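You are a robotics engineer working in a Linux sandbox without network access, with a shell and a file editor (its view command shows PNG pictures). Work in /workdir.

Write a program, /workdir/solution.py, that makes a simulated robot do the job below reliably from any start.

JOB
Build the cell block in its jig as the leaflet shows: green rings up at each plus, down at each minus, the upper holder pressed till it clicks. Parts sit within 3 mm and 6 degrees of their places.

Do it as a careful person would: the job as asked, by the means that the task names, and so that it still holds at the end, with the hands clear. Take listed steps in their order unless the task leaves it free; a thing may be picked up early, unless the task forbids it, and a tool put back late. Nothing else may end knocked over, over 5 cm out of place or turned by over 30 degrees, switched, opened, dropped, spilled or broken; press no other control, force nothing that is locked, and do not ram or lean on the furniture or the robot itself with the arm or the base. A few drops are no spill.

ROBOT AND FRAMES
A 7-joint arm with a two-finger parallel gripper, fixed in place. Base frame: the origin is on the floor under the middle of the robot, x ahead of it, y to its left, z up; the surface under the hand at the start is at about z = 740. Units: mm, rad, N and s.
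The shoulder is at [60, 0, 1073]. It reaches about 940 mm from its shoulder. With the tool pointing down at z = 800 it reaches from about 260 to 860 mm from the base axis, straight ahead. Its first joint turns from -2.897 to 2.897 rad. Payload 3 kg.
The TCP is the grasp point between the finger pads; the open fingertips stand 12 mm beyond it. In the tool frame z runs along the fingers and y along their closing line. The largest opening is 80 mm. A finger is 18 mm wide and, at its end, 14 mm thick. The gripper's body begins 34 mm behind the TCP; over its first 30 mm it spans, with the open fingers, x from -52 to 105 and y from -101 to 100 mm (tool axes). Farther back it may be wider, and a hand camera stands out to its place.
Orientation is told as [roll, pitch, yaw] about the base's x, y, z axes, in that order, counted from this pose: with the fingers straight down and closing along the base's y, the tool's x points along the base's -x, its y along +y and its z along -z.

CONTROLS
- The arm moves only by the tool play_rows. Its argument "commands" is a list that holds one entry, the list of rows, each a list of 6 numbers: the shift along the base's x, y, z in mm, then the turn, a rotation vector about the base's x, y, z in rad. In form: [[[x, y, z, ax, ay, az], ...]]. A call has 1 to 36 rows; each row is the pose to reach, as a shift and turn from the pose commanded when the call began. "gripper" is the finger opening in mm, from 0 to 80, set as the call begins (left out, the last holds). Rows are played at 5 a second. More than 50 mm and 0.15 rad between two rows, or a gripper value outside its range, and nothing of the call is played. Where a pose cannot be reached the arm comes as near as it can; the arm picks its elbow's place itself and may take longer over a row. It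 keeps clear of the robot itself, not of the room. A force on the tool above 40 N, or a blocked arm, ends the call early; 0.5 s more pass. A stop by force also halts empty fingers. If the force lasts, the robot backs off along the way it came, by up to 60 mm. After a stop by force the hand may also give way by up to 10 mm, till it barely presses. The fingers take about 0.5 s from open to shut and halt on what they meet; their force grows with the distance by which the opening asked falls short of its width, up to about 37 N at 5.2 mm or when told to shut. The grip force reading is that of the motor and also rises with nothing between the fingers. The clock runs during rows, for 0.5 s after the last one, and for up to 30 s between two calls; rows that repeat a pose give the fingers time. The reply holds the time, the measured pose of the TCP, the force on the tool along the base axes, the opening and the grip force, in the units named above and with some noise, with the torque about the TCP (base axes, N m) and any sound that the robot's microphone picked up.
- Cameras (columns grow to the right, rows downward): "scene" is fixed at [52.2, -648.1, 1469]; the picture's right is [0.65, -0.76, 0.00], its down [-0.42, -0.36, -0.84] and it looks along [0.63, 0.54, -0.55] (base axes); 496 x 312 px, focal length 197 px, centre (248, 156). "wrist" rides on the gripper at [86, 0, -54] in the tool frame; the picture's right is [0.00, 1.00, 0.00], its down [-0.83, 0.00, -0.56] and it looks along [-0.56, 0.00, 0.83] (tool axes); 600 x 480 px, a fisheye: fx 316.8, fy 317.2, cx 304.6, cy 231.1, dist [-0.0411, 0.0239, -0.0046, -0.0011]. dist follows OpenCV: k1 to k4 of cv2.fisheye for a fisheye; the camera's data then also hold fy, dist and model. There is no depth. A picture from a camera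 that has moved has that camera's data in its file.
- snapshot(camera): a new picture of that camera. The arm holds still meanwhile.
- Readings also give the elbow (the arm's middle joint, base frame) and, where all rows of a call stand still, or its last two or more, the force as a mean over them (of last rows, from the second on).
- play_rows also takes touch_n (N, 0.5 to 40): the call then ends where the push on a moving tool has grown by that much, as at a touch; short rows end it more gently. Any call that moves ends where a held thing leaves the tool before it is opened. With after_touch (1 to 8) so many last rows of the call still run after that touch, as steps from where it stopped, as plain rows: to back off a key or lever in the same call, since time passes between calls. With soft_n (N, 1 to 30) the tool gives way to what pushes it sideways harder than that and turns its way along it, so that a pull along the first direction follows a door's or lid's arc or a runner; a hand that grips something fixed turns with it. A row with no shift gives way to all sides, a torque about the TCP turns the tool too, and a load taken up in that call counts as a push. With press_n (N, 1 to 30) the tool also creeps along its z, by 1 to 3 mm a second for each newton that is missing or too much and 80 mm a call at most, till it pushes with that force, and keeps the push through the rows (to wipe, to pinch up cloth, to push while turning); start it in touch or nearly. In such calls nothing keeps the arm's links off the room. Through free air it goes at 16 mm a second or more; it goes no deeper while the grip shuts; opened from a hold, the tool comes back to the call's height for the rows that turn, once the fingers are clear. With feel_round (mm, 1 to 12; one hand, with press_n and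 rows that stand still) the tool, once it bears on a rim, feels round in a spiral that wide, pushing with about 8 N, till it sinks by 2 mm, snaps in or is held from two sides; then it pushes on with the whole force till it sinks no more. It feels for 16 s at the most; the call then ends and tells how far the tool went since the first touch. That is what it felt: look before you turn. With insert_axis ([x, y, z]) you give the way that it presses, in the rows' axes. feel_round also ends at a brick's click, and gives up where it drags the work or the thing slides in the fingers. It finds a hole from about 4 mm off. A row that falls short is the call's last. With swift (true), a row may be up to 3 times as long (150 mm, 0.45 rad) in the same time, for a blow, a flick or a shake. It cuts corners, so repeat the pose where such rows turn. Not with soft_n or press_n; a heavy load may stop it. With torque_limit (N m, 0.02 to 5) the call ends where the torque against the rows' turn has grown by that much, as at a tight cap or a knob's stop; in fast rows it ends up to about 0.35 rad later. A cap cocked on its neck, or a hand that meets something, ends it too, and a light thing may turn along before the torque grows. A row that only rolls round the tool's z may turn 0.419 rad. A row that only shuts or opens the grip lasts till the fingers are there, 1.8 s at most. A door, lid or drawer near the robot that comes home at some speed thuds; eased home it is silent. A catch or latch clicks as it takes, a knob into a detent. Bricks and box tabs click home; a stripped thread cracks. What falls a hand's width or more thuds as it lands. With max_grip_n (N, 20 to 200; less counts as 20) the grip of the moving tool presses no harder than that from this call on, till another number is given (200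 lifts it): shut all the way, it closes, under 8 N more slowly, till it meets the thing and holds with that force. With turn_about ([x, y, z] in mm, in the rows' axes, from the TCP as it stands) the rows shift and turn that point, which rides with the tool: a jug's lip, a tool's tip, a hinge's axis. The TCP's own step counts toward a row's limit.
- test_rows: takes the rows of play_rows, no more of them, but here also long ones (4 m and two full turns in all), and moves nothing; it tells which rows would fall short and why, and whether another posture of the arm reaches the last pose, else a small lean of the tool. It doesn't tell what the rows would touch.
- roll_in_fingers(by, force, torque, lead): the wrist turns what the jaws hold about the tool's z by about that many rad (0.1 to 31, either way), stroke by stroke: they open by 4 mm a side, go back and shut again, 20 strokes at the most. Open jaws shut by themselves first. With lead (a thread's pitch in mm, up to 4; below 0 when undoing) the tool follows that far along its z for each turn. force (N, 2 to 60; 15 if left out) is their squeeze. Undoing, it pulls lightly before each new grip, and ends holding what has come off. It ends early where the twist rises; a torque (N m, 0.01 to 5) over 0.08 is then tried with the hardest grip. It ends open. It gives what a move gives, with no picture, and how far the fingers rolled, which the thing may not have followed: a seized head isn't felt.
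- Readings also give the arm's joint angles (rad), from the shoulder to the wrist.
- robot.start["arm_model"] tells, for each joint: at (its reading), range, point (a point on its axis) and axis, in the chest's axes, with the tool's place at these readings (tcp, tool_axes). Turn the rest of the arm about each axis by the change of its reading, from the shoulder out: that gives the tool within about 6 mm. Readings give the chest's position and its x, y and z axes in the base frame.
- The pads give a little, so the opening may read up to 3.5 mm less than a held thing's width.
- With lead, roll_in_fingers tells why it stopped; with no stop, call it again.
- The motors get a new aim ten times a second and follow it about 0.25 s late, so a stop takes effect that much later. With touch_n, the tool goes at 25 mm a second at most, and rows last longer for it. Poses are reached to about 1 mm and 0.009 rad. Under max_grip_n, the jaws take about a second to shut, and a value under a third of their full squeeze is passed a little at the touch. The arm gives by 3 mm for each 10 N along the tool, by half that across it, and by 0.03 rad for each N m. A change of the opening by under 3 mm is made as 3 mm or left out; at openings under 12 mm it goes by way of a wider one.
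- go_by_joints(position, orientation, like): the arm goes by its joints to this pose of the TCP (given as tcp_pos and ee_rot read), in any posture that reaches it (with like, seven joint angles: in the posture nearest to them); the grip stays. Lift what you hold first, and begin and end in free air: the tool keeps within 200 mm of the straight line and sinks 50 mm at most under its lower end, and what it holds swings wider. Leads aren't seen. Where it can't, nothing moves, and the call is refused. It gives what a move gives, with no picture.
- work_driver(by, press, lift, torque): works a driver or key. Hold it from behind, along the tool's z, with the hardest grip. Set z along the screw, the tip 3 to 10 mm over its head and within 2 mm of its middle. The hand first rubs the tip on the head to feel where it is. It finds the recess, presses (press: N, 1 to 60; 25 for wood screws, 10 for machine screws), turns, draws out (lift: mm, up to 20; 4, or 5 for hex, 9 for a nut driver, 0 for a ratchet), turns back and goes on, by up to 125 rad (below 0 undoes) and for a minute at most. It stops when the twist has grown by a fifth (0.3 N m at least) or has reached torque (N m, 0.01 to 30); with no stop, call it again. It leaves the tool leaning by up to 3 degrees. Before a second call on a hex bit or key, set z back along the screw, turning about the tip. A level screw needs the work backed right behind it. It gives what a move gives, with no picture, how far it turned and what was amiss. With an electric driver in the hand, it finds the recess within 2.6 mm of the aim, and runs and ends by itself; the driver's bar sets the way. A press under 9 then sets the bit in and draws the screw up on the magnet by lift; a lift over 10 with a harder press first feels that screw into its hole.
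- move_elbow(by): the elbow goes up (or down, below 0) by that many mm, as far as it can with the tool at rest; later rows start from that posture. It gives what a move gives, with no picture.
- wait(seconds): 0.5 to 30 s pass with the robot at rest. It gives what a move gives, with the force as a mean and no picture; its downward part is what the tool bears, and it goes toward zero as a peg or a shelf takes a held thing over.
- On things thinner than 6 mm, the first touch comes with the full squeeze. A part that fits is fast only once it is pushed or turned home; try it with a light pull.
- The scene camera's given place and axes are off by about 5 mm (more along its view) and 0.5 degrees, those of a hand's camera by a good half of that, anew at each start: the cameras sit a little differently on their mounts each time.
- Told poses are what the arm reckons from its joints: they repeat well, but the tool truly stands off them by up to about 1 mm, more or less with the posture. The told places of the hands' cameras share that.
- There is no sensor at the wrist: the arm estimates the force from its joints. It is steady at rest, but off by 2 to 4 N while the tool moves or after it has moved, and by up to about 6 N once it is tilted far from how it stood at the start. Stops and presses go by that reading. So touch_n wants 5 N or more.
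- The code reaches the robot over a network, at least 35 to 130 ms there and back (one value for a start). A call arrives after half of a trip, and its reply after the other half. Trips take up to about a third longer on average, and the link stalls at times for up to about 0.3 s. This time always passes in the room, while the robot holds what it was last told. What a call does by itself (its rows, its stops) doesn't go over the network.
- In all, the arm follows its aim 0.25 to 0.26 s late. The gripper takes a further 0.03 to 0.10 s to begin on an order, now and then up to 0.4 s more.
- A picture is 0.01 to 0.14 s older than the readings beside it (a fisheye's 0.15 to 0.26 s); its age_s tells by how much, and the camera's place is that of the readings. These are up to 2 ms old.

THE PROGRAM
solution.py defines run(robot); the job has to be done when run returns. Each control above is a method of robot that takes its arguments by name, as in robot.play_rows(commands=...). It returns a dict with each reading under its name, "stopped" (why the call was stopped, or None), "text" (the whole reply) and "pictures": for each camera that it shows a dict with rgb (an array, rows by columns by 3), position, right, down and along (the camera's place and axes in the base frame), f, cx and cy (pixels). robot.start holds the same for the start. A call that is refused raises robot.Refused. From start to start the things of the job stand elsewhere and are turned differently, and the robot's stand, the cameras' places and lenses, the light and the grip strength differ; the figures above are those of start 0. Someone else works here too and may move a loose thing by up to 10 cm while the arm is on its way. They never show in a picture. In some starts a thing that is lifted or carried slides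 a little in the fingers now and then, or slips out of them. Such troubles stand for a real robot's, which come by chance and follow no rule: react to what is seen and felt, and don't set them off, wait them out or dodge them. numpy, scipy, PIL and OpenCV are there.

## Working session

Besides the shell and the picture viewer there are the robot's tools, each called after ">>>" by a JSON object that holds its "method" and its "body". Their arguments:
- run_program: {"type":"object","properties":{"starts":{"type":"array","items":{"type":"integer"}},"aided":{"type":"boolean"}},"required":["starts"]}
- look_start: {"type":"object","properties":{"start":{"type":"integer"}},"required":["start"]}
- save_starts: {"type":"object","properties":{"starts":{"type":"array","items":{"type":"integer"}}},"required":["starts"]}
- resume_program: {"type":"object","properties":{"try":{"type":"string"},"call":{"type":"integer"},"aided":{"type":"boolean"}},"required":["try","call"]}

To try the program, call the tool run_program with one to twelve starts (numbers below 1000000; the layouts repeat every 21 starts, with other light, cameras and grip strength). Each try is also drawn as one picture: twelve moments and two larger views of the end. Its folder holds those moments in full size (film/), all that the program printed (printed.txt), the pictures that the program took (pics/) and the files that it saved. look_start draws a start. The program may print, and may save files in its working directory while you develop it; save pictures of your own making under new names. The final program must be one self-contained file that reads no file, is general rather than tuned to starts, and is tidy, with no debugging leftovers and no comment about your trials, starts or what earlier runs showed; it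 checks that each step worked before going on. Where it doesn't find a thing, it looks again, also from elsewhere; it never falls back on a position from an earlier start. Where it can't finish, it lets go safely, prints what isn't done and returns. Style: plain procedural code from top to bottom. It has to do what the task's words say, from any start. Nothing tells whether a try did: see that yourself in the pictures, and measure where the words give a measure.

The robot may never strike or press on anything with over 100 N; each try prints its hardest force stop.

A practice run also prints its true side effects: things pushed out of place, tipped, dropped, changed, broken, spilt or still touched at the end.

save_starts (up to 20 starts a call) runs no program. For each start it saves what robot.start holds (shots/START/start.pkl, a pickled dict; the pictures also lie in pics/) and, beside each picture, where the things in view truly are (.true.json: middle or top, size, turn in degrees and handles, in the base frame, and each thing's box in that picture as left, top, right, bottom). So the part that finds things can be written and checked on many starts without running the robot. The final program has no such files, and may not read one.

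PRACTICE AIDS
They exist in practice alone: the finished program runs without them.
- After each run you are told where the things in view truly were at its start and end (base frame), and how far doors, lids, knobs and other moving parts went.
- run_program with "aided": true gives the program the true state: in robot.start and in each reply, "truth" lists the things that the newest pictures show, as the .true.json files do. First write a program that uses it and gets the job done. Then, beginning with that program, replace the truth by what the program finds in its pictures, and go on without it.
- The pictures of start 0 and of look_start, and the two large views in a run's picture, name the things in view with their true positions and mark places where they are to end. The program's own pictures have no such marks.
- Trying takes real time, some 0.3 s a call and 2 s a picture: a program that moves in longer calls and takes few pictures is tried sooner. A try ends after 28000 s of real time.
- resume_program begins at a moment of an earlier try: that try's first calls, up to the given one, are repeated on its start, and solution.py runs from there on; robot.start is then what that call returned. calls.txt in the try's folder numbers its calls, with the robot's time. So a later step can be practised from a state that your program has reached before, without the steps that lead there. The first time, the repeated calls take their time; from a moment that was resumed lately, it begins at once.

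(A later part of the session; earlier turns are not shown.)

```bash
cd /workdir && cat src/a_head.py src/b_pics.py src/c_models.py
```

```text
"""Build a 2 x 6 cell block in its jig, guided by the hand camera.

Lengths are in mm. A pose is a 4 x 4 matrix in the base frame.
"""
from itertools import product

import cv2
import numpy as np
from scipy.ndimage import gaussian_filter1d, maximum_filter, uniform_filter1d
from scipy.spatial import cKDTree
from scipy.spatial.transform import Rotation

TABLE = 740.0
SHOULDER = np.array([60.0, 0.0, 1073.0])
FINGERS_DOWN = np.diag([-1.0, 1.0, -1.0])

# What the program knows: the robot, its last reading, the pose last commanded,
# the correction of the camera's mount, and the things on the bench.
S = {}


class Trouble(Exception):
    """A step did not work."""


# ---------------------------------------------------------------- poses

def pose(position=(0, 0, 0), rotation=np.eye(3)):
    T = np.eye(4)
    T[:3, :3], T[:3, 3] = rotation, position
    return T


def turn(axis, degrees):
    return Rotation.from_euler(axis, degrees, degrees=True).as_matrix()


def flat(x, y, z, yaw=0.0):
    return pose((x, y, z), turn('z', yaw))


def nudge(step):
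    """The pose of a shift (mm) and a rotation vector (degrees)."""
    return pose(step[:3], Rotation.from_rotvec(np.radians(step[3:])).as_matrix())


def as_step(T):
    return np.r_[T[:3, 3], np.degrees(Rotation.from_matrix(T[:3, :3]).as_rotvec())]


def inv(T):
    return np.linalg.inv(T)


def move(T, points):
    return np.asarray(points, float) @ T[:3, :3].T + T[:3, 3]


def raised(T, height):
    return pose((0, 0, height)) @ T


def backed(T, distance):
    """The tool pose T, drawn back along its fingers."""
    return T @ pose((0, 0, -distance))


def turned(T, rotation, point):
    """T, turned about a point."""
    return pose(point, rotation) @ pose(-point) @ T


def levelled(T, height):
    return flat(T[0, 3], T[1, 3], height, yaw_of(T))


def yaw_of(T):
    return np.degrees(np.arctan2(T[1, 0], T[0, 0]))


def wrap(degrees, period=360):
    return (degrees + period / 2) % period - period / 2


def bearing(point):
    return np.degrees(np.arctan2(point[1] - SHOULDER[1], point[0] - SHOULDER[0]))


def radius(point):
    return np.hypot(point[0] - SHOULDER[0], point[1] - SHOULDER[1])


def polar(distance, azimuth, z):
    a = np.radians(azimuth)
    return np.array([SHOULDER[0] + distance * np.cos(a), SHOULDER[1] + distance * np.sin(a), z])


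def unit(v):
    return v / (np.linalg.norm(v, axis=-1, keepdims=True) + 1e-12)


# ---------------------------------------------------------------- pictures

# Colour classes, one bit each, so that they can be joined with |.
MAT, PURPLE, BLUE, ORANGE, YELLOW, RED, BLACK, GREY, RING, PCB, HIDDEN = (1 << i for i in range(11))
MAT_RGB = np.array([74.0, 140.0, 109.0])


def balance(rgb):
    """Scale the colours so that the bench mat looks the same in any light."""
    r, g, b = rgb[::4, ::4].reshape(-1, 3).T + 1.0
    mat = (g > 50) & (abs(r / g - 0.53) < 0.16) & (abs(b / g - 0.78) < 0.16)
    if mat.sum() > 400:
        S['gain'] = MAT_RGB / np.median(np.c_[r, g, b][mat], axis=0)
    return (rgb * S.get('gain', 1.0)).astype(np.float32)


def classify(rgb):
    h, s, v = cv2.split(cv2.cvtColor(cv2.GaussianBlur(rgb, (0, 0), 0.6), cv2.COLOR_RGB2HSV))
    rules = [((v < 85) & (s * v < 18), BLACK),
             (s < 0.2, GREY),
             ((h > 243) & (h < 320), PURPLE),
             ((h > 195) & (h <= 243), BLUE),
             ((h >= 320) | (h < 10), RED),
             (h < 36, ORANGE),
             (h < 75, YELLOW),
             ((s > 0.42) & (h < 145) & (v > 140), RING),
             ((s > 0.6) & (h < 152), PCB)]
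    return np.select(*zip(*rules), MAT).astype(np.uint16)


def camera_pose(picture):
    u, _, v = np.linalg.svd(np.array([picture[k] for k in ('right', 'down', 'along')], float).T)
    return pose(picture['position'], u @ v)


def project(points):
    """Pixels of points given in the fisheye camera's frame."""
    focal, middle, k = S['lens']
    r = np.hypot(points[..., 0], points[..., 1]) + 1e-9
    a = np.minimum(np.arctan2(r, points[..., 2]), 1.5)
    return middle + focal * points[..., :2] * (a * np.polyval(k, a * a) / r)[..., None]


def rays(pixels):
    """Directions, in the camera's frame, in which these pixels look."""
    focal, middle, k = S['lens']
    xy = (pixels - middle) / focal
    a = d = np.linalg.norm(xy, axis=-1, keepdims=True) + 1e-9
    for _ in range(6):
        a = d / np.polyval(k, a * a)
    return np.concatenate([xy * np.sin(a) / d, np.cos(a)], -1)


def learn_camera(picture, tool):
    """Note the lens, the camera's place on the tool, and where each pixel looks."""
    S['lens'] = (np.array([picture['f'], picture['fy']]), np.array([picture['cx'], picture['cy']]),
                 np.r_[picture['dist'][::-1], 1.0])
    S['mount'], S['mount error'] = inv(tool) @ camera_pose(picture), np.zeros(6)
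    rows, columns = picture['rgb'].shape[:2]
    S['rays'] = rays(np.dstack(np.meshgrid(np.arange(columns), np.arange(rows))).astype(float))


def make_view(picture, opening):
    """A picture with its colour classes; the hand and the dark corners count as hidden."""
    rgb = balance(picture['rgb'].astype(np.float32))
    label = classify(rgb)
    eye, d = S['mount'][:3, 3], S['rays'] @ S['mount'][:3, :3].T
    back = np.maximum(-d[..., 0], 1e-6)
    fingers = ((eye[2] + (eye[0] - 11) * d[..., 2] / back < 15)
               & ((eye[0] + 9) * abs(d[..., 1]) / back > opening / 2 - 3))
    label[fingers | (back > 2.6 * d[..., 2]) | (S['rays'][..., 2] < 0.5)] = HIDDEN
    label[[0, -1]] = label[:, [0, -1]] = HIDDEN
    return {'rgb': rgb, 'label': label, 'tool': camera_pose(picture) @ inv(S['mount'])}


def camera_of(view):
    return view['tool'] @ nudge(S['mount error']) @ S['mount']


def labels_at(view, pixels):
    rows, columns = view['label'].shape
    return view['label'][np.clip(np.rint(pixels[..., 1]).astype(int), 0, rows - 1),
                         np.clip(np.rint(pixels[..., 0]).astype(int), 0, columns - 1)]



def colour_share(views, points, colours):
    """The share of these points, as far as the views show them, that has one of the colours."""
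    label = np.concatenate([labels_at(view, project(move(inv(camera_of(view)), points))) for view in views])
    return ((label & colours) > 0).sum() / max(1, (label != HIDDEN).sum())

# ---------------------------------------------------------------- shapes of the things

def prism(colour, outline, z0, z1):
    """A convex upright solid: its bounding planes, and points along its edges."""
    a = np.array(outline, float)
    b = np.roll(a, -1, 0)
    sides = np.c_[unit(b - a)[:, ::-1] * (1, -1), np.zeros(len(a))]
    up = np.array([0, 0, 1.0])
    edges = []
    for i, side in enumerate(sides):
        for p, q, other in (((*a[i], z1), (*b[i], z1), up), ((*a[i], z0), (*b[i], z0), -up),
                            ((*a[i], z0), (*a[i], z1), sides[i - 1])):
            p, q = np.array(p), np.array(q)
            count = max(1, int(np.linalg.norm(q - p) / 4))
            edges += [(p + (q - p) * (k + 0.5) / count, unit(q - p), side, other) for k in range(count)]
    return {'colour': colour, 'outline': a, 'z': (z0, z1), 'edges': np.array(edges),
            'normals': np.vstack([sides, up, -up]), 'offsets': np.r_[(sides[:, :2] * a).sum(1), z1, -z0]}


def box(colour, x0, x1, y0, y1, z0, z1):
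    (x0, x1), (y0, y1) = sorted((x0, x1)), sorted((y0, y1))
    return prism(colour, [(x0, y0), (x1, y0), (x1, y1), (x0, y1)], z0, z1)


def rod(colour, x, y, r, z0, z1):
    a = np.arange(24) * np.pi / 12
    return prism(colour, np.c_[np.cos(a), np.sin(a)] * r * 1.005 + (x, y), z0, z1)


BOTH = (-1, 1)
COLUMNS = (np.arange(6) - 2.5) * 24.5
SOCKETS = [(u, v) for v in (17.5, -17.5) for u in COLUMNS]
POCKETS = (-49.0, 0.0, 49.0)
MARKS_AT = -52.0
PARTS = {'lower holder': 1, 'cell': 12, 'board': 1, 'upper holder': 1, 'plate': 3}
SLEEVE = PURPLE | BLUE | RED

# The block's frame has x along its rows and y away from the jig's strip of marks.
# A cell's z points to its plus end.
SHAPES = {
    'jig': [box(GREY, -115, 115, -61.5, 54.9, -8, 0)]
    + [box(ORANGE, s * 40.4, s * 72.5, t * 31.1, t * 40.4, 0, 7.3) for s in BOTH for t in BOTH]
    + [box(ORANGE, s * 84.3, s * 95.4, -14, 14, 0, 8) for s in BOTH],
    'lower holder': [box(BLACK, -73.7, 73.7, -29.9, 29.9, 0, 1.8)]
    + [rod(BLACK, u, v, 11.8, 1.8, 15.3) for u, v in SOCKETS]
    + [box(BLACK, s * 77.5, s * 82.4, -6.9, 6.9, 0, 72.2) for s in BOTH]
    + [box(BLACK, s * 73.7, s * 77.5, -6.9, 6.9, 0, 60.2) for s in BOTH],
    'upper holder': [box(BLUE, -73.5, 73.5, -29.6, 29.6, 9.4, 11.7), box(BLUE, -86.2, 86.2, -7, 7, 9.4, 11.7)]
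    + [box(BLUE, -73.5, 73.5, s * 28.7, s * 29.6, 11.7, 14.5) for s in BOTH]
    + [box(BLUE, s * 72.6, s * 73.5, -28.7, 28.7, 11.7, 14.5) for s in BOTH]
    + [box(BLUE, s * 84, s * 86.2, -7, 7, 1, 9.4) for s in BOTH]
    + [rod(BLUE, u, v, 12.1, 0, 9.4) for u, v in SOCKETS],
    'cell': [rod(SLEEVE, 0, 0, 10.25, -35, 25.3), rod(GREY, 0, 0, 10.3, 25.3, 32),
             rod(SLEEVE, 0, 0, 10.3, 32, 34.8), rod(GREY, 0, 0, 8.3, -35.2, -35),
             rod(RING, 0, 0, 9.9, 34.8, 34.9), rod(GREY, 0, 0, 5.1, 34.9, 35)],
    'board': [box(PCB | RING, -76.9, 76.9, -0.8, 0.8, 0, 65.8)]
    + [box(GREY, s * 33, s * 60, s * -3.5, s * -0.8, 18.2, 28.1) for s in BOTH]
    + [box(BLACK, s * -60, s * -44, s * -2.3, s * -0.8, 16.2, 32) for s in BOTH]
    + [box(BLACK, s * (x - 4.5), s * (x + 4.5), s * -2.3, s * -0.8, 18, 28)
       for s in BOTH for x in (-27.4, -14.4, -1.5, 11.5)],
    'stand': [box(ORANGE, -49.7, 49.7, -30, 30, 0, 6), box(ORANGE, -45.3, 45.3, -11.7, 11.7, 6, 18.5)],
    'plate': [box(GREY, -22.5, 22.5, -27, 27, 0, 0.4), box(GREY, -7, 7, -0.3, 0.3, 0.4, 20)],
    'caddy': [box(YELLOW, -66, 66, -43, 43, 0, 6)]
    + [rod(YELLOW, x, y, 14, 6, 24) for x in (-46, 0, 46) for y in (-23, 23)],
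    'leaflet': [box(GREY, -215, 215, 0, 40, 0, 300)],
}


# Each part as a mere line or sheet: its colour, the height of its middle, and its half sizes.
BODIES = {'lower holder': (BLACK, 8, (74, 30, 0)), 'cell': (PURPLE, -4.8, (0, 0, 33)),
          'board': (PCB | RING, 33, (77, 0, 33)), 'upper holder': (BLUE, 9, (74, 30, 0)), 'plate': (GREY, 0, (22, 27, 0))}


def thing(kind, T):
    return {'kind': kind, 'pose': T}
```

```bash
cd /workdir && cat src/d_fit.py src/e_arm.py
```

```text
# ---------------------------------------------------------------- measuring poses

def first_hits(things, eye, directions):
    """Distance and colour of the first solid on each ray."""
    distance, colour = np.full(len(directions), np.inf), np.zeros(len(directions), int)
    for item in things:
        back = inv(item['pose'])
        o, d = move(back, eye), directions @ back[:3, :3].T
        for part in SHAPES[item['kind']]:
            along = d @ part['normals'].T + 1e-12
            t = (part['offsets'] - part['normals'] @ o) / along
            enter = np.where(along < 0, t, 0).max(1)
            hit = (enter < np.where(along > 0, t, np.inf).min(1)) & (enter < distance)
            distance[hit], colour[hit] = enter[hit], part['colour']
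    return distance, colour


def outline(view, item, scene):
    """Points of a thing where its colour should meet another in this view, with the edge's normal."""
    parts = SHAPES[item['kind']]
    edges = np.vstack([part['edges'] for part in parts])
    colour = np.concatenate([np.full(len(part['edges']), part['colour']) for part in parts])
    camera = camera_of(view)
    seen = inv(camera) @ item['pose']
    sight = inv(seen)[:3, 3] - edges[:, 0]
    keep = (sight * edges[:, 2]).sum(1) * (sight * edges[:, 3]).sum(1) < 0
    keep &= labels_at(view, project(move(seen, edges[:, 0]))) != HIDDEN
    if item['kind'] == 'jig':
        keep &= edges[:, 0, 2] > -1
    edges, colour, sight = edges[keep], colour[keep], sight[keep]
    points = edges[:, 0]
    pixels = project(move(seen, points))
    outward = np.cross(edges[:, 1], sight)
    outward *= np.sign((outward * (edges[:, 2] + edges[:, 3])).sum(1))[:, None]
    normals = unit(project(move(seen, points + 0.1 * edges[:, 1])) - pixels)[:, ::-1] * (1, -1)
    normals *= np.sign((normals * (project(move(seen, points + 0.1 * unit(outward))) - pixels)).sum(1))[:, None]
    probes = np.vstack([pixels + k * normals for k in (-1.5, 0.3, 2.5)])
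    distance, met = first_hits(scene, camera[:3, 3], rays(probes) @ camera[:3, :3].T)
    distance, same = distance.reshape(3, -1), met.reshape(3, -1) == colour
    keep = same[0] & ~same[1:].any(0) & (distance[1] > np.linalg.norm(sight, axis=1) - 3)
    return points[keep], pixels[keep], normals[keep], colour[keep]


def find_edges(view, pixels, normals, colour, reach):
    """How far out along each normal the colour really ends (pixels), and whether it does.

    Mere shading of the thing's own colour counts little.
    """
    s = np.arange(-reach - 3, reach + 3.01, 0.25)
    line = (pixels[:, None] + s[:, None] * normals[:, None]).astype(np.float32)
    beside = (normals[:, None, ::-1] * (1, -1)).astype(np.float32)
    rgb = sum(cv2.remap(view['rgb'], line + k * beside, None, cv2.INTER_CUBIC) for k in (-1, 0, 1)) / 3
    label = labels_at(view, line)
    inside = ((label & colour[:, None]) > 0).astype(float)
    own = unit((rgb * inside[..., None]).sum(1))[:, None] * np.where(colour == BLACK, 0, 0.85)[:, None, None]
    change = gaussian_filter1d(rgb, 2.5, axis=1, order=1) * 4
    slope = np.linalg.norm(change - unit(own) * (change * own).sum(2, keepdims=True), axis=2)
    inside = uniform_filter1d(inside, 7, axis=1)
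    gate = np.clip(inside[:, 4:-20] - inside[:, 20:-4], 0, 1)
    peak = (slope[:, 12:-12] >= slope[:, 11:-13]) & (slope[:, 12:-12] >= slope[:, 13:-11])
    merit = peak * gate * np.sqrt(slope[:, 12:-12]) * np.exp(-0.5 * (s[12:-12] / reach) ** 2)
    i, k = np.arange(len(pixels)), merit.argmax(1)
    a, b, c = (slope[i, k + 12 + j] for j in (-1, 0, 1))
    found = (merit[i, k] > 0) & (gate[i, k] > 0.4) & (b > 3) & (label[i, k + 24] != HIDDEN)
    return s[k + 12] + 0.125 * (a - c) / np.minimum(a - 2 * b + c, -1e-6), found


def fit(item, views, spread, others=(), reaches=(8, 5, 3, 2), pivot=np.eye(4), mount_spread=np.zeros(6), joined=()):
    """Fit a thing's outline to the views; returns its pose and the share of the outline that matches.

    The spreads say how far the pose (in the frame `pivot` of the thing) and the camera's mount may be off.
    The `joined` things move with it, and their outlines count too.
    """
    start, spreads = item['pose'] @ pivot, np.r_[spread, mount_spread]
    free, x, mount, share = np.flatnonzero(spreads), np.zeros(12), S['mount error'], 0.0
    group = [item, *joined]
    others = [other for other in others if not any(other is member for member in group)]
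    offsets = [inv(item['pose']) @ member['pose'] for member in group]

    def placed(x):
        S['mount error'] = mount + x[6:]
        return start @ nudge(x[:6]) @ inv(pivot)

    for reach in reaches:
        matches, expected = [], 0
        moved = [thing(member['kind'], placed(x) @ offset) for member, offset in zip(group, offsets)]
        for view, (member, offset) in product(views, zip(moved, offsets)):
            points, pixels, normals, colour = outline(view, member, moved + others)
            expected += len(points)
            if len(points):
                out, ok = find_edges(view, pixels, normals, colour, reach)
                matches.append((view, move(offset, points[ok]), (pixels + out[:, None] * normals)[ok], normals[ok]))
        count = sum(len(match[1]) for match in matches)
        if count < 8:
            return item['pose'], 0.0

        def errors(x):
            T = placed(x)
            return np.concatenate([((project(move(inv(camera_of(view)) @ T, points)) - pixels) * normals).sum(1)
                                   for view, points, pixels, normals in matches])

        for _ in range(5):
            e = errors(x)
            J = np.array([(errors(x + 0.01 * np.eye(12)[k]) - e) / 0.01 for k in free]).T
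            w = min(1, 30 * len(views) / count) / 0.3 ** 2 / (1 + (e / (0.25 * reach)) ** 2)
            prior = 1 / spreads[free] ** 2
            x[free] -= np.linalg.solve(J.T @ (w[:, None] * J) + np.diag(prior), J.T @ (w * e) + prior * x[free])
        share = (abs(errors(x)) < 1.2).sum() / expected
    return placed(x), share


# ---------------------------------------------------------------- searching

GRID = 2.0


def plan_view(views, middle, half, z):
    """The level z as the views agree on it: a function from colours to a map of their share."""
    x, y = np.meshgrid(*(m + np.arange(-half, half + 1, GRID) for m in middle[:2]))
    points = np.dstack([x, y, np.full_like(x, z)])
    shares = {}
    for view in views:
        camera = camera_of(view)
        down = (camera[2, 3] - z) / np.linalg.norm(points - camera[:3, 3], axis=2)
        near = down > 0.45
        label = labels_at(view, project(move(inv(camera), points[near])))
        for colour in np.unique(label[label != HIDDEN]):
            shares.setdefault(colour, np.zeros(x.shape, np.float32))[near] += (label == colour) * down[near] ** 3
    total = sum(shares.values()) + np.full(x.shape, 0.01, np.float32)
    return points, lambda colours: sum(share for colour, share in shares.items() if colour & colours) / total


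def stencil(shapes, yaw, size):
    """A mask of these outlines, turned by yaw, with weights that add up to one."""
    mask = np.zeros((4 * size, 4 * size), np.uint8)
    for shape, value in shapes:
        corners = shape['outline'] @ turn('z', yaw)[:2, :2].T * 4 / GRID + 2 * size - 0.5
        cv2.fillConvexPoly(mask, np.rint(corners).astype(np.int32), value)
    mask = cv2.resize(mask.astype(np.float32), (size, size), interpolation=cv2.INTER_AREA)
    return mask / mask.sum()


def patch(colours, weight, shapes, holes=()):
    return colours, weight, [(shape, 1) for shape in shapes] + [(hole, 0) for hole in holes]


def slab(x, y):
    return box(0, -x, x, -y, y, 0, 1)


def disc(r, x=0.0, y=0.0):
    return rod(0, x, y, r, 0, 1)


def blot(colours, x, y):
    """A rectangle of a colour, with something else around it."""
    return [patch(colours, 1, [slab(x - 2, y - 2)]), patch(colours, -1, [slab(x + 10, y + 10)], [slab(x + 3, y + 3)])]


# How things look from above: the level to look at, the turns to try, and patches of colour.
PATTERNS = {
    'jig': (TABLE + 10, range(0, 360, 4),
            [patch(ORANGE, 0.5, SHAPES['jig'][1:]),
             patch(GREY | RED, 0.5, [box(0, -111, 111, -59, 52, 0, 1)], [slab(96, 41)]),
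             patch(GREY | RED, -0.5, [box(0, -124, 124, -71, 64, 0, 1)], [box(0, -116, 116, -63, 56, 0, 1)]),
             patch(RED, 1, [box(0, -70, 70, MARKS_AT - 6, MARKS_AT + 6, 0, 1)])]),
    'lower holder': (TABLE + 8, range(0, 180, 4), blot(BLACK, 76, 30)),
    'upper holder': (TABLE + 10, range(0, 180, 4), blot(BLUE, 76, 30)),
    'stand': (TABLE + 10, range(0, 180, 5), blot(ORANGE, 47, 22)),
    'plate': (TABLE, range(0, 180, 6), blot(GREY, 22.5, 27)),
    'caddy': (TABLE + 6, range(0, 180, 5), blot(YELLOW, 66, 43)),
    'leaflet': (TABLE, range(0, 360, 3),
                [patch(GREY, 1, [box(0, -205, 205, 4, 40, 0, 1)]),
                 patch(GREY, -1, [box(0, -205, 205, -16, -4, 0, 1)]),
                 patch(GREY, -0.5, [box(0, s * 222, s * 250, 0, 20, 0, 1) for s in BOTH])]),
    'plus end': (TABLE + 73, [0], [patch(RING, 1, [disc(9.5)], [disc(5.5)]), patch(GREY, 0.3, [disc(3.5)]),
                                   patch(RING, -1, [disc(17)], [disc(13)])]),
    'minus end': (TABLE + 73, [0], [patch(GREY, 0.8, [disc(7)]), patch(PURPLE, 0.5, [disc(11)], [disc(8.5)]),
                                    patch(GREY, -1, [disc(14)], [disc(11)])]),
    'lying board': (TABLE + 4, range(0, 180, 4), blot(PCB | RING, 77, 33)),
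    'lying holder': (TABLE + 28, range(0, 180, 4), blot(BLACK, 76, 20)),
    'stray cell': (TABLE + 17, [0], [patch(PURPLE, 1, [disc(14)]), patch(PURPLE, 0, [disc(35)])]),
    'stray board': (TABLE + 33, range(0, 180, 10), [patch(PCB | RING, 2, [slab(65, 10)])]),
    'stray plate': (TABLE + 16, range(0, 180, 15), blot(GREY, 18, 25)),
    'stray lower holder': (TABLE + 25, range(0, 180, 15), [patch(BLACK, 1, [slab(65, 15)])]),
    'stray upper holder': (TABLE + 25, range(0, 180, 15), [patch(BLUE, 1, [slab(65, 15)])]),
}


def search(views, name, middle, half, least):
    """Places within `half` of `middle` that match a pattern, best first: (score, x, y, yaw)."""
    z, yaws, patches = PATTERNS[name]
    extent = max(np.linalg.norm(shape['outline'], axis=1).max() for _, _, shapes in patches for shape, _ in shapes)
    size = 2 * int(extent / GRID) + 3
    points, share = plan_view(views, middle, half + extent, z)
    maps = [np.asarray(share(colours), np.float32) for colours, _, _ in patches]
    best, best_yaw = np.full(points.shape[:2], -1.0), np.zeros(points.shape[:2])
    for yaw in yaws:
        score = sum(weight * cv2.filter2D(image, -1, stencil(shapes, yaw, size))
                    for image, (_, weight, shapes) in zip(maps, patches))
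        best_yaw[score > best], best = yaw, np.maximum(best, score)
    peaks = (best > least) & (best == maximum_filter(best, size // 2))
    peaks &= (abs(points[..., :2] - middle[:2]) <= half).all(2)
    return sorted(zip(best[peaks], points[peaks, 0], points[peaks, 1], best_yaw[peaks]), reverse=True)


# ---------------------------------------------------------------- the arm

CRUISE = 920.0


def tool_pose(position, yaw, lean=(0, 0)):
    """Fingers down, turned by yaw, then leant by a level rotation vector (degrees)."""
    return pose(position, nudge([0, 0, 0, *lean, 0])[:3, :3] @ turn('z', yaw) @ FINGERS_DOWN)


def angles_of(T):
    """The yaw and lean of a tool pose; the yaw is counted the way the wrist can turn."""
    axis = np.cross((0, 0, -1), T[:3, 2])
    lean = unit(axis)[:2] * np.degrees(np.arctan2(np.linalg.norm(axis), -T[2, 2]))
    yaw = yaw_of(nudge([0, 0, 0, *-lean, 0])[:3, :3] @ T[:3, :3] @ FINGERS_DOWN)
    middle = bearing(T[:3, 3]) + 45
    return np.r_[middle + wrap(yaw - middle), lean]


def reach_left(T):
    """How far the arm is from its limits, roughly in mm: stretched, folded, or with its wrist about to flip over."""
    z = T[:3, 2]
    flange = T[:3, 3] - 207 * z - SHOULDER
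    wrist = flange - 88 * unit(flange - (flange @ z) * z)
    length, out = np.linalg.norm(wrist), unit(wrist * (1, 1, 0))
    forearm = np.arcsin(wrist[2] / length) - np.arccos(min(1, (length ** 2 + 47600) / (786 * length))) - 0.21
    bend = np.sin(forearm) * (z @ out) - np.cos(forearm) * z[2] + abs(out[0] * z[1] - out[1] * z[0]) / 2
    least_bend = np.interp(length, (610, 680), (0.25, 0.08))
    return min(719 - length, np.linalg.norm(flange[:2]) - 220, max(300 * (bend - least_bend), 1000 * (-z[2] - 0.96)))


def note(reply):
    S['reading'] = reply
    S['heard'] |= set(str(reply.get('heard')).replace(',', ' ').split())
    S['tool'] = pose(reply['tcp_pos'], Rotation.from_euler('xyz', reply['ee_rot']).as_matrix() @ FINGERS_DOWN)


def leg(a, b, pace):
    """Poses along a straight way from a to b, with a soft start and end; pace is in mm per row."""
    qa, qb = np.r_[a[:3, 3], angles_of(a)], np.r_[b[:3, 3], angles_of(b)]
    change = qb - qa
    count = int(max(np.linalg.norm(change[:3]) / pace, (abs(change[3]) + np.linalg.norm(change[4:])) / 6) + 1)
    t = np.arange(1, count + 1) / count
    t = t - 0.35 * np.sin(2 * np.pi * t) / (2 * np.pi)
    return [tool_pose(q[:3], q[3], q[4:]) for q in qa + t[:, None] * change]


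def follow(path, **options):
    """Play these tool poses; returns why the arm stopped early, if it did."""
    while path:
        rows = []
        for T in path[:36]:
            rotation = Rotation.from_matrix(T[:3, :3] @ S['aim'][:3, :3].T).as_rotvec()
            if np.linalg.norm(rotation) > 2.8:
                break
            rows.append([float(x) for x in np.r_[T[:3, 3] - S['aim'][:3, 3], rotation]])
        note(S['robot'].play_rows(commands=[rows], **options))
        S['aim'], path = path[len(rows) - 1], path[len(rows):]
        stopped = S['reading']['stopped'] or ('out of reach' if 'out of reach' in S['reading']['text'] else None)
        if stopped:
            S['aim'] = S['tool']
            if 'left the tool' in stopped and S['held'] is not None:
                item, S['held'] = S['held'], None
                raise Trouble(f"the {item['kind']} slipped out of the fingers")
            return stopped
    return None


def through(*targets, pace=34):
    """The path by way of these poses, with a rest at its end."""
    path = [S['aim']]
    for T in targets:
        path += leg(path[-1], T, pace)
    return path[1:] + [path[-1]] * 2


def must(stopped):
    if stopped:
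        raise Trouble(f'the arm stopped: {stopped}')


def glide(*targets, pace=34, **options):
    """Go through free air by way of these poses."""
    must(follow(through(*targets, pace=pace), **options))


def aloft(T):
    """The pose above T, drawn in from the back of the bench, where the hand can turn and cruise."""
    p = T[:3, 3]
    return pose(polar(min(radius(p), 680), bearing(p), max(p[2], CRUISE)), T[:3, :3])


def above(T):
    return raised(T, max(0, CRUISE - T[2, 3]))


def route(T):
    """The path up, across and down to T."""
    here = S['aim']
    if np.linalg.norm(as_step(inv(here) @ T)[3:]) < 25 and min(here[2, 3], T[2, 3]) >= CRUISE:
        return through(T)
    return through(above(here), aloft(here), aloft(T), above(T), T)


def unwind():
    """Take up the arm's plainest posture, high over the front of the bench."""
    azimuth = bearing(S['aim'][:3, 3])
    follow(route(tool_pose(polar(460, azimuth, 1020), azimuth)))
    for distance, height, aside in product((460, 540), (1020, 1120), (0, -5, 5)):
        T, yaw = tool_pose(polar(distance, azimuth + aside, height), azimuth + aside), float(np.radians(azimuth + aside))
        try:
            note(S['robot'].go_by_joints(position=T[:3, 3].tolist(), orientation=[0, 0, yaw],
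                                         like=[yaw, -0.3, 0, 2.55, 0, 0.9, 0]))
        except S['robot'].Refused:
            continue
        S['aim'] = S['tool'] if S['reading']['stopped'] else T
        debug('straight', S['reading']['joint angles'], (S['tool'] - T)[:3, 3])
        return


def straighten_arm():
    """Over many moves the elbow wanders round to the side, or the wrist flips over; bring them back in line."""
    joints = S['reading']['joint angles']
    if abs(joints[2]) > 0.5 or abs(joints[4]) > 2:
        unwind()


def travel(T, **options):
    """Go to T; if a joint comes to its end on the way, start over from the plainest posture."""
    stopped = follow(route(T), **options)
    if stopped == 'out of reach':
        unwind()
        stopped = follow(route(T), **options)
    must(stopped)


def settle(T, within=0.25):
    """Correct the arm's small errors until the measured pose is T."""
    for _ in range(4):
        error = as_step(inv(S['tool']) @ T)
        if np.linalg.norm(error[:2]) < within and abs(error[2]) < 2 * within and abs(error[3:]).max() < within:
            break
        glide(S['aim'] @ nudge(0.7 * error))
    S['aim'] = T


def fingers(opening, **options):
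    """Set the fingers, and return the opening at which they come to rest."""
    follow([S['aim']] * 4, gripper=float(opening), **options)
    return S['reading']['opening']


def look():
    return make_view(S['robot'].snapshot(camera='wrist')['pictures']['wrist'], S['reading']['opening'])


def look_from(T, **options):
    travel(T, **options)
    return look()


def facing(target, yaw, distance, slant=0.0, lean=(0, 0)):
    """The tool pose whose camera is `distance` from the target, which it sees `slant` off the fingers' line."""
    T = tool_pose((0, 0, 0), yaw, lean)
    sight = np.array([-np.sin(np.radians(slant)), 0, np.cos(np.radians(slant))])
    return pose(target - T[:3, :3] @ (S['mount'][:3, 3] + distance * sight), T[:3, :3])


def within_reach(T):
    """T, shifted toward the robot or away from it as little as the arm needs."""
    p = T[:3, 3]
    shifted = [pose(polar(radius(p) + s, bearing(p), p[2]), T[:3, :3]) for s in sorted(range(-300, 301, 10), key=abs)]
    return max(shifted, key=lambda U: min(reach_left(U), 8))


def look_round(point):
    """Close views of a point from three sides."""
    return [look_from(within_reach(above(facing(point, bearing(point) + yaw, 220, 20))), gripper=80.0)
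            for yaw in (-40, 20, 80)]
```

```bash
cd /workdir && cat src/f_find.py
```

```text
# ---------------------------------------------------------------- finding the things

def find_jig(view):
    views = [view]
    start = bearing(S['tool'][:3, 3])
    for azimuth in (0, -35, 35, None):
        for _, x, y, yaw in search(views, 'jig', polar(450, start / 2, 0), 550, 0.55):
            T, share = fit(thing('jig', flat(x, y, TABLE + 8.2, yaw)), views[-1:], [8, 8, 0, 0, 0, 4])
            if share > 0.35:
                return thing('jig', T)
        if azimuth is not None:
            views.append(look_from(tool_pose(polar(480, azimuth, 1040), azimuth)))
    raise Trouble('the jig was not found')


def camera_shift(views):
    """How far the camera is off its told place, as the black tips of the open fingers show it."""
    black = np.mean([classify(view['rgb']) == BLACK for view in views], 0) > 0.7
    _, blobs = cv2.connectedComponents(black.astype(np.uint8))
    across, offsets = np.zeros((3, 3)), np.zeros(3)
    for side in BOTH:
        tip = np.array([3.0, side * 43.32, 0.85])
        u, v = project(move(inv(S['mount']), tip)).astype(int)
        sight = S['mount'][:3, :3] @ unit(S['rays'][blobs == np.median(blobs[v - 9:v + 10, u - 9:u + 10])].mean(0))
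        across += np.eye(3) - np.outer(sight, sight)
        offsets += (np.eye(3) - np.outer(sight, sight)) @ (tip - S['mount'][:3, 3])
    return np.linalg.solve(across, offsets)


def calibrate(jig):
    """Look at the jig from several sides, and solve for its pose and the camera's true mount."""
    middle, ahead = jig['pose'][:3, 3], yaw_of(jig['pose']) + 90
    views = [look_from(facing(middle, ahead + yaw, distance, slant))
             for yaw, distance, slant in ((-80, 270, 22), (0, 330, 30), (0, 250, 0), (90, 270, 22), (170, 270, 15))]
    S['mount error'] = np.r_[camera_shift(views), 0, 0, 0]
    jig['pose'], share = fit(jig, views, [8, 8, 0.2, 0.15, 0.15, 3], reaches=(8, 5, 3, 2, 2),
                             mount_spread=[0.1, 0.05, 0.1, 0.7, 0.7, 0.7])
    if share < 0.5:
        raise Trouble('the jig could not be measured')
    return views


def read_marks(jig, views):
    """The sign of each column: 1 where the jig's strip has a red plus, else -1."""
    cross = np.array([(0, 0, 0), (3, 0, 0), (-3, 0, 0), (0, 3, 0), (0, -3, 0)])
    shares = [colour_share(views, move(jig['pose'], cross + (u, MARKS_AT, 0)), RED) for u in COLUMNS]
    debug('marks', np.array(shares))
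    return [1 if share > max(shares) / 2 else -1 for share in shares]


def survey(jig):
    """Pictures of the whole bench, from other places each time."""
    straighten_arm()
    S['surveys'] += 1
    inner, aside = ((470, 0), (410, 8), (440, -8))[S['surveys'] % 3]
    stops = [(inner, a) for a in (40, 11, -18, -47)] + [(720, a) for a in (-50, -29, -8, 13, 34)]
    views = []
    for distance, azimuth in stops:
        azimuth += bearing(jig['pose'][:3, 3]) + aside
        views.append(look_from(tool_pose(polar(distance, azimuth, 1020), azimuth)))
    return views


def known(kind, placed=None):
    return [item for item in S['things'] if item['kind'] == kind and placed in (None, 'placed' in item)]


def alike(kind):
    """The known things that have a part's colour."""
    return known(kind) + known('jig') * (kind == 'plate')


def nearby(item, distance=170):
    """The other things that may hide this one."""
    return [other for other in S['things'] if other is not item and other['kind'] != 'leaflet'
            and np.linalg.norm(other['pose'][:2, 3] - item['pose'][:2, 3]) < distance]


def best_views(views, point, count=3):
    """The views that show a point, and what is around it, from nearest by."""
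    around = point + 40 * np.array([(0, 0, 0), (1, 0, 0), (-1, 0, 0), (0, 1, 0), (0, -1, 0)])
    costs = []
    for view in views:
        hidden = labels_at(view, project(move(inv(camera_of(view)), around))) == HIDDEN
        costs.append(np.inf if hidden[0] else np.linalg.norm(camera_of(view)[:3, 3] - point) + 100 * hidden.sum())
    return [views[k] for k in np.argsort(costs)[:count] if costs[k] < np.inf]


def blot_out(view, items):
    """The view with these things blotted out."""
    label = view['label'].copy()
    for item in items:
        points = move(inv(camera_of(view)) @ item['pose'], 1.1 * cloud(item['kind']))
        if points[:, 2].min() > 20:
            cv2.fillConvexPoly(label, cv2.convexHull(np.rint(project(points)).astype(np.int32)), HIDDEN)
    return dict(view, label=label)


def end_up(item):
    """1 for a thing the right way up, -1 for one upside down, 0 for one on its side or a leaning cell or board."""
    up = item['pose'][2, 2]
    return int(np.sign(up)) if abs(up) > (0.97 if item['kind'] in ('cell', 'board') else 0.7) else 0


def within(item, point, half_sizes):
    """Whether, seen from above, a point lies in a rectangle round a thing's middle."""
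    return (abs(move(inv(item['pose']), point)[:2]) < half_sizes).all()


def cells_in(caddy):
    return [cell for cell in known('cell') if within(caddy, cell['pose'][:3, 3], (66, 43))]


def in_its_stand(board):
    return end_up(board) and any(np.linalg.norm((board['pose'] - stand['pose'])[:2, 3]) < 35 for stand in known('stand'))


def refit(item, views, shift=4.0, rise=0.6, reaches=(8, 5, 3, 2), joined=(), may_turn=True, may_tilt=False):
    """Fit a thing that rests on something: it is free to shift and turn, but as a rule hardly to rise, nor to tilt."""
    spin = 0 if not may_turn or (item['kind'] == 'cell' and end_up(item)) else shift
    return fit(item, views, [shift, shift, rise, 6 * may_tilt, 6 * may_tilt, spin], nearby(item), reaches,
               pose(rotation=item['pose'][:3, :3].T), joined=joined)


def band_share(cell, views):
    """How well the white band shows at that end of a cell which is taken for plus."""
    sights = [unit(move(inv(cell), camera_of(view)[:3, 3]) * (1, 1, 0)) for view in views]
    return np.mean([colour_share([view], move(cell, 10.3 * sight + [(0, 0, z) for z in (27, 28.6, 30)]), GREY)
                    for view, sight in zip(views, sights)])


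def tab_down(plate):
    """A slanting plate looks alike either way up. It is upturned if its tab then just reaches the mat."""
    upturned = plate @ pose(rotation=turn('x', 180 * (plate[2, 2] > 0)))
    return upturned if abs(move(upturned, [(7, 0, 20), (-7, 0, 20)])[:, 2].min() - TABLE) < 5 else plate


def refit_loose(item, views):
    """Fit a loose thing. If it fits poorly as it is, it may have come to lie on something else."""
    kind, lying = item['kind'], end_up(item) == 0
    askew = 0.04 < abs(item['pose'][2, 2]) < 0.997
    T, share = refit(item, views, rise=3.0 if askew else 0.6, may_tilt=askew)
    if share < 0.65 and (lying or kind not in ('cell', 'board', 'stand')):
        propped, better = max((refit(thing(kind, raised(item['pose'], height)), views, 5.0, 5.0, (12, 8, 5, 3, 2),
                                     may_tilt=True) for height in (0, 10, 22)), key=lambda result: result[1])
        if better > max(0.5, share + 0.15) and move(propped, cloud(kind))[:, 2].min() > TABLE - 3:
            debug('propped', kind, desc(propped), share, better)
            T, share = propped, better - 0.1
    return tab_down(T) if kind == 'plate' else T, share


def body_pose(kind, point, views, floor):
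    """By random trials, the pose near a point in which a part's body keeps to its colour and ends where that ends."""
    colour, _, half = BODIES[kind]
    maps = [dict(view, label=np.sqrt(cv2.GaussianBlur(((view['label'] & colour) > 0) + 0.3 * (view['label'] == HIDDEN),
                                                      (0, 0), 3))) for view in views]
    probes = np.array(list(product(*(np.r_[np.linspace(5 - h, h - 5, 5), -h - 9, h + 9] if h else [0] for h in half))))
    inside = (abs(probes) <= half).all(1)
    weight = np.where(inside, 1 / inside.sum(), -0.5 / (~inside).sum())
    random, middles, turns = np.random.default_rng(0), point[None], Rotation.identity(1)
    for shift, swing in ((25, 2), (12, 0.4), (6, 0.15), (3, 0.07), (1.5, 0.03)):
        chosen = random.integers(len(middles), size=5000)
        middles = middles[chosen] + random.normal(0, shift, (5000, 3))
        turns = Rotation.from_rotvec(random.normal(0, swing, (5000, 3))) * turns[chosen]
        points = middles[:, None] + probes @ turns.inv().as_matrix()
        score = sum(labels_at(view, project(move(inv(camera_of(view)), points))) @ weight for view in maps)
        best = np.argsort(-score * (points[:, inside, 2].min(1) > floor - 3))[:40]
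        middles, turns = middles[best], turns[best]
    return pose(middles[0], turns[0].as_matrix())


def add_if_new(kind, T, confirmed):
    apart = 15 if kind == 'cell' else 25
    if confirmed and all(np.linalg.norm(T[:3, 3] - other['pose'][:3, 3]) > apart for other in known(kind)):
        S['things'].append(thing(kind, T))


def add_stray(kind, views, point, floor=TABLE):
    """Add the part that lies, leans or stands near this point, above the level `floor`, if its outline confirms it."""
    masked = [blot_out(view, [item for item in alike(kind) if item['pose'][2, 3] > floor - 10]) for view in views]
    body, middle = body_pose(kind, point, best_views(masked, point, 5), floor), pose((0, 0, BODIES[kind][1]))
    showing = best_views(views, body[:3, 3])
    for reaches in ((12, 8, 5, 3, 2), (5, 3, 2)):
        fits = [refit(thing(kind, body @ pose((0, 0, z), turn('x', flip)) @ inv(middle)), showing, 4.0, 4.0, reaches,
                      may_tilt=True) for flip in (0, 180) for z in (-7, 0, 7)]
        T, share = max(fits, key=lambda result: result[1] + 0.3 * (kind == 'cell') * band_share(result[0], showing))
        body = T @ middle
    debug('stray', point, kind, desc(T), [round(float(s), 2) for U, s in fits])
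    likely = share > 0.42 and move(T, cloud(kind))[:, 2].min() > floor - 5
    if kind == 'plate':
        # With so much grey about, a plate has to match well, and on the block to lie about level.
        T, likely = tab_down(T), likely and share > 0.65 and (floor == TABLE or abs(T[2, 2]) > 0.75)
    add_if_new(kind, T, likely)


def add_cells_in_the_block(views):
    """Add the cells that have fallen upright into a socket, or between four sockets."""
    holder = known('lower holder', placed=True)[0]['pose']
    places = [(u, v, 36.9) for u, v in SOCKETS] + [(u - 12.25, 0, 50.3) for u in COLUMNS[1:]]
    for place, flip in product(places, (0, 180)):
        T, share = refit(thing('cell', holder @ pose(place, turn('x', flip))), views, 2.0, reaches=(5, 3, 2))
        add_if_new('cell', T, share > 0.6 and missing('cell'))


def guesses(pattern, x, y, yaw):
    """The poses that a match of a pattern stands for."""
    if pattern.endswith('end'):
        in_caddy = any(within(caddy, (x, y, TABLE), (66, 43)) for caddy in known('caddy'))
        return [pose((x, y, TABLE + 35 + 6 * in_caddy), turn('x', 0 if pattern == 'plus end' else 180))]
    if pattern == 'lying holder':
        return [flat(x, y, TABLE + 32, yaw + a) @ pose((0, v, 0), turn('x', 105)) for a in (0, 180) for v in (0, 12)]
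    if pattern == 'lying board':
        return [flat(x, y, TABLE + 3, yaw + a) @ pose((0, 33, 0), turn('x', 90)) for a in (0, 180)]
    if pattern == 'stand':
        return [flat(x, y, TABLE + 7.5, yaw) @ pose((u, v, 0)) for u in (0, -20, 20) for v in (-17, 0, 17)]
    return [flat(x, y, TABLE, yaw)]


def places_of(pattern, views, least):
    """Where a pattern matches anywhere on the bench but in the leaflet's pictures, best first."""
    found = search(views, pattern, polar(600, bearing(S['jig']['pose'][:3, 3]) - 8, 0), 640, least)
    pages = [thing('leaflet', levelled(leaflet['pose'], TABLE) @ pose((0, 215, 0))) for leaflet in known('leaflet')]
    return [(x, y, yaw) for _, x, y, yaw in found
            if radius((x, y)) < 1000 and not any(within(page, (x, y, TABLE), (210, 200)) for page in pages)]


def missing(kind):
    return dict(PARTS, caddy=2)[kind] - len(known(kind))


def add_things(kind, pattern, views, least, least_share=0.4):
    """Add the missing things of a kind that match a pattern and whose outline confirms it."""
    # The block's place is left out, and for the grey plates all of the grey jig.
    left_out = (115, 58) if kind == 'plate' else (80, 32)
    if not missing(kind):
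        return
    for x, y, yaw in places_of(pattern, views, least)[:missing(kind) + 8]:
        if missing(kind) and not within(S['jig'], (x, y, TABLE), left_out):
            poses = guesses(pattern, x, y, yaw)
            showing = best_views(views, poses[0][:3, 3])
            T, share = max((refit_loose(thing(kind, T), showing) for T in poses), key=lambda result: result[1])
            add_if_new(kind, T, share > least_share)


def take_stock():
    """Survey the bench and list anew all that is not yet built in."""
    jig = S['jig']
    views = S['survey'] = survey(jig)
    S['things'] = [item for item in S['things'] if 'placed' in item]
    S['things'] += [thing('leaflet', flat(x, y, TABLE, yaw) @ pose(rotation=turn('x', -30))) for _, x, y, yaw
                    in search(views, 'leaflet', polar(850, bearing(jig['pose'][:3, 3]) - 5, 0), 200, 0.6)[:1]]
    add_things('caddy', 'caddy', views, 0.4)
    add_things('cell', 'plus end', views, 0.42)
    add_things('cell', 'minus end', views, 0.6)
    add_things('upper holder', 'upper holder', views, 0.4)
    add_things('lower holder', 'lower holder', views, 0.4)
    add_things('lower holder', 'lying holder', views, 0.3)
    add_things('plate', 'plate', views, 0.4, 0.75)
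    # In its stand the board shows little of itself; unless it lies somewhere, a faint match will do.
    for pattern, least_share in (('stand', 0.45), ('lying board', 0.4), ('stand', 0.2)):
        add_things('board', pattern, views, 0.3, least_share)
    for board in filter(end_up, known('board', placed=False)):
        S['stand'] = thing('stand', raised(board['pose'], -7.5))
    S['things'] += [S['stand']] if 'stand' in S else []
    # Wherever the colour of a missing part is not accounted for, the hand takes a closer look.
    for kind in filter(missing, PARTS):
        masked = [blot_out(view, alike(kind)) for view in views]
        for x, y, _ in places_of(f'stray {kind}', masked, 0.3)[:missing(kind) + 1]:
            point = np.array([x, y, TABLE + 25])
            if missing(kind):
                add_stray(kind, look_round(point) + views, point)
    add_things('plate', 'plate', views, 0.4, 0.55)


def free_spot(without):
    """A place on the bare mat, in easy reach and far from the other things and from the bench's front edge."""
    jig = S['jig']['pose']
    middle = bearing(jig[:3, 3])
    around = np.array([(x, y, 0) for x in range(-100, 101, 25) for y in range(-100, 101, 25)])

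    def merit(spot):
        room = np.linalg.norm(obstacles(spot, without)[:, :2] - spot[:2], axis=1).min(initial=170)
        bare = colour_share(best_views(S['survey'], spot, 1) or S['survey'], spot + around, MAT)
        forward = max(0, -60 - move(inv(jig), spot)[1])
        return room + 200 * bare - forward / 2 - abs(radius(spot) - 560) / 5 - abs(bearing(spot) - middle) / 2

    return max((polar(r, middle + a, TABLE) for r in range(440, 681, 40) for a in range(-42, 43, 6)), key=merit)
```

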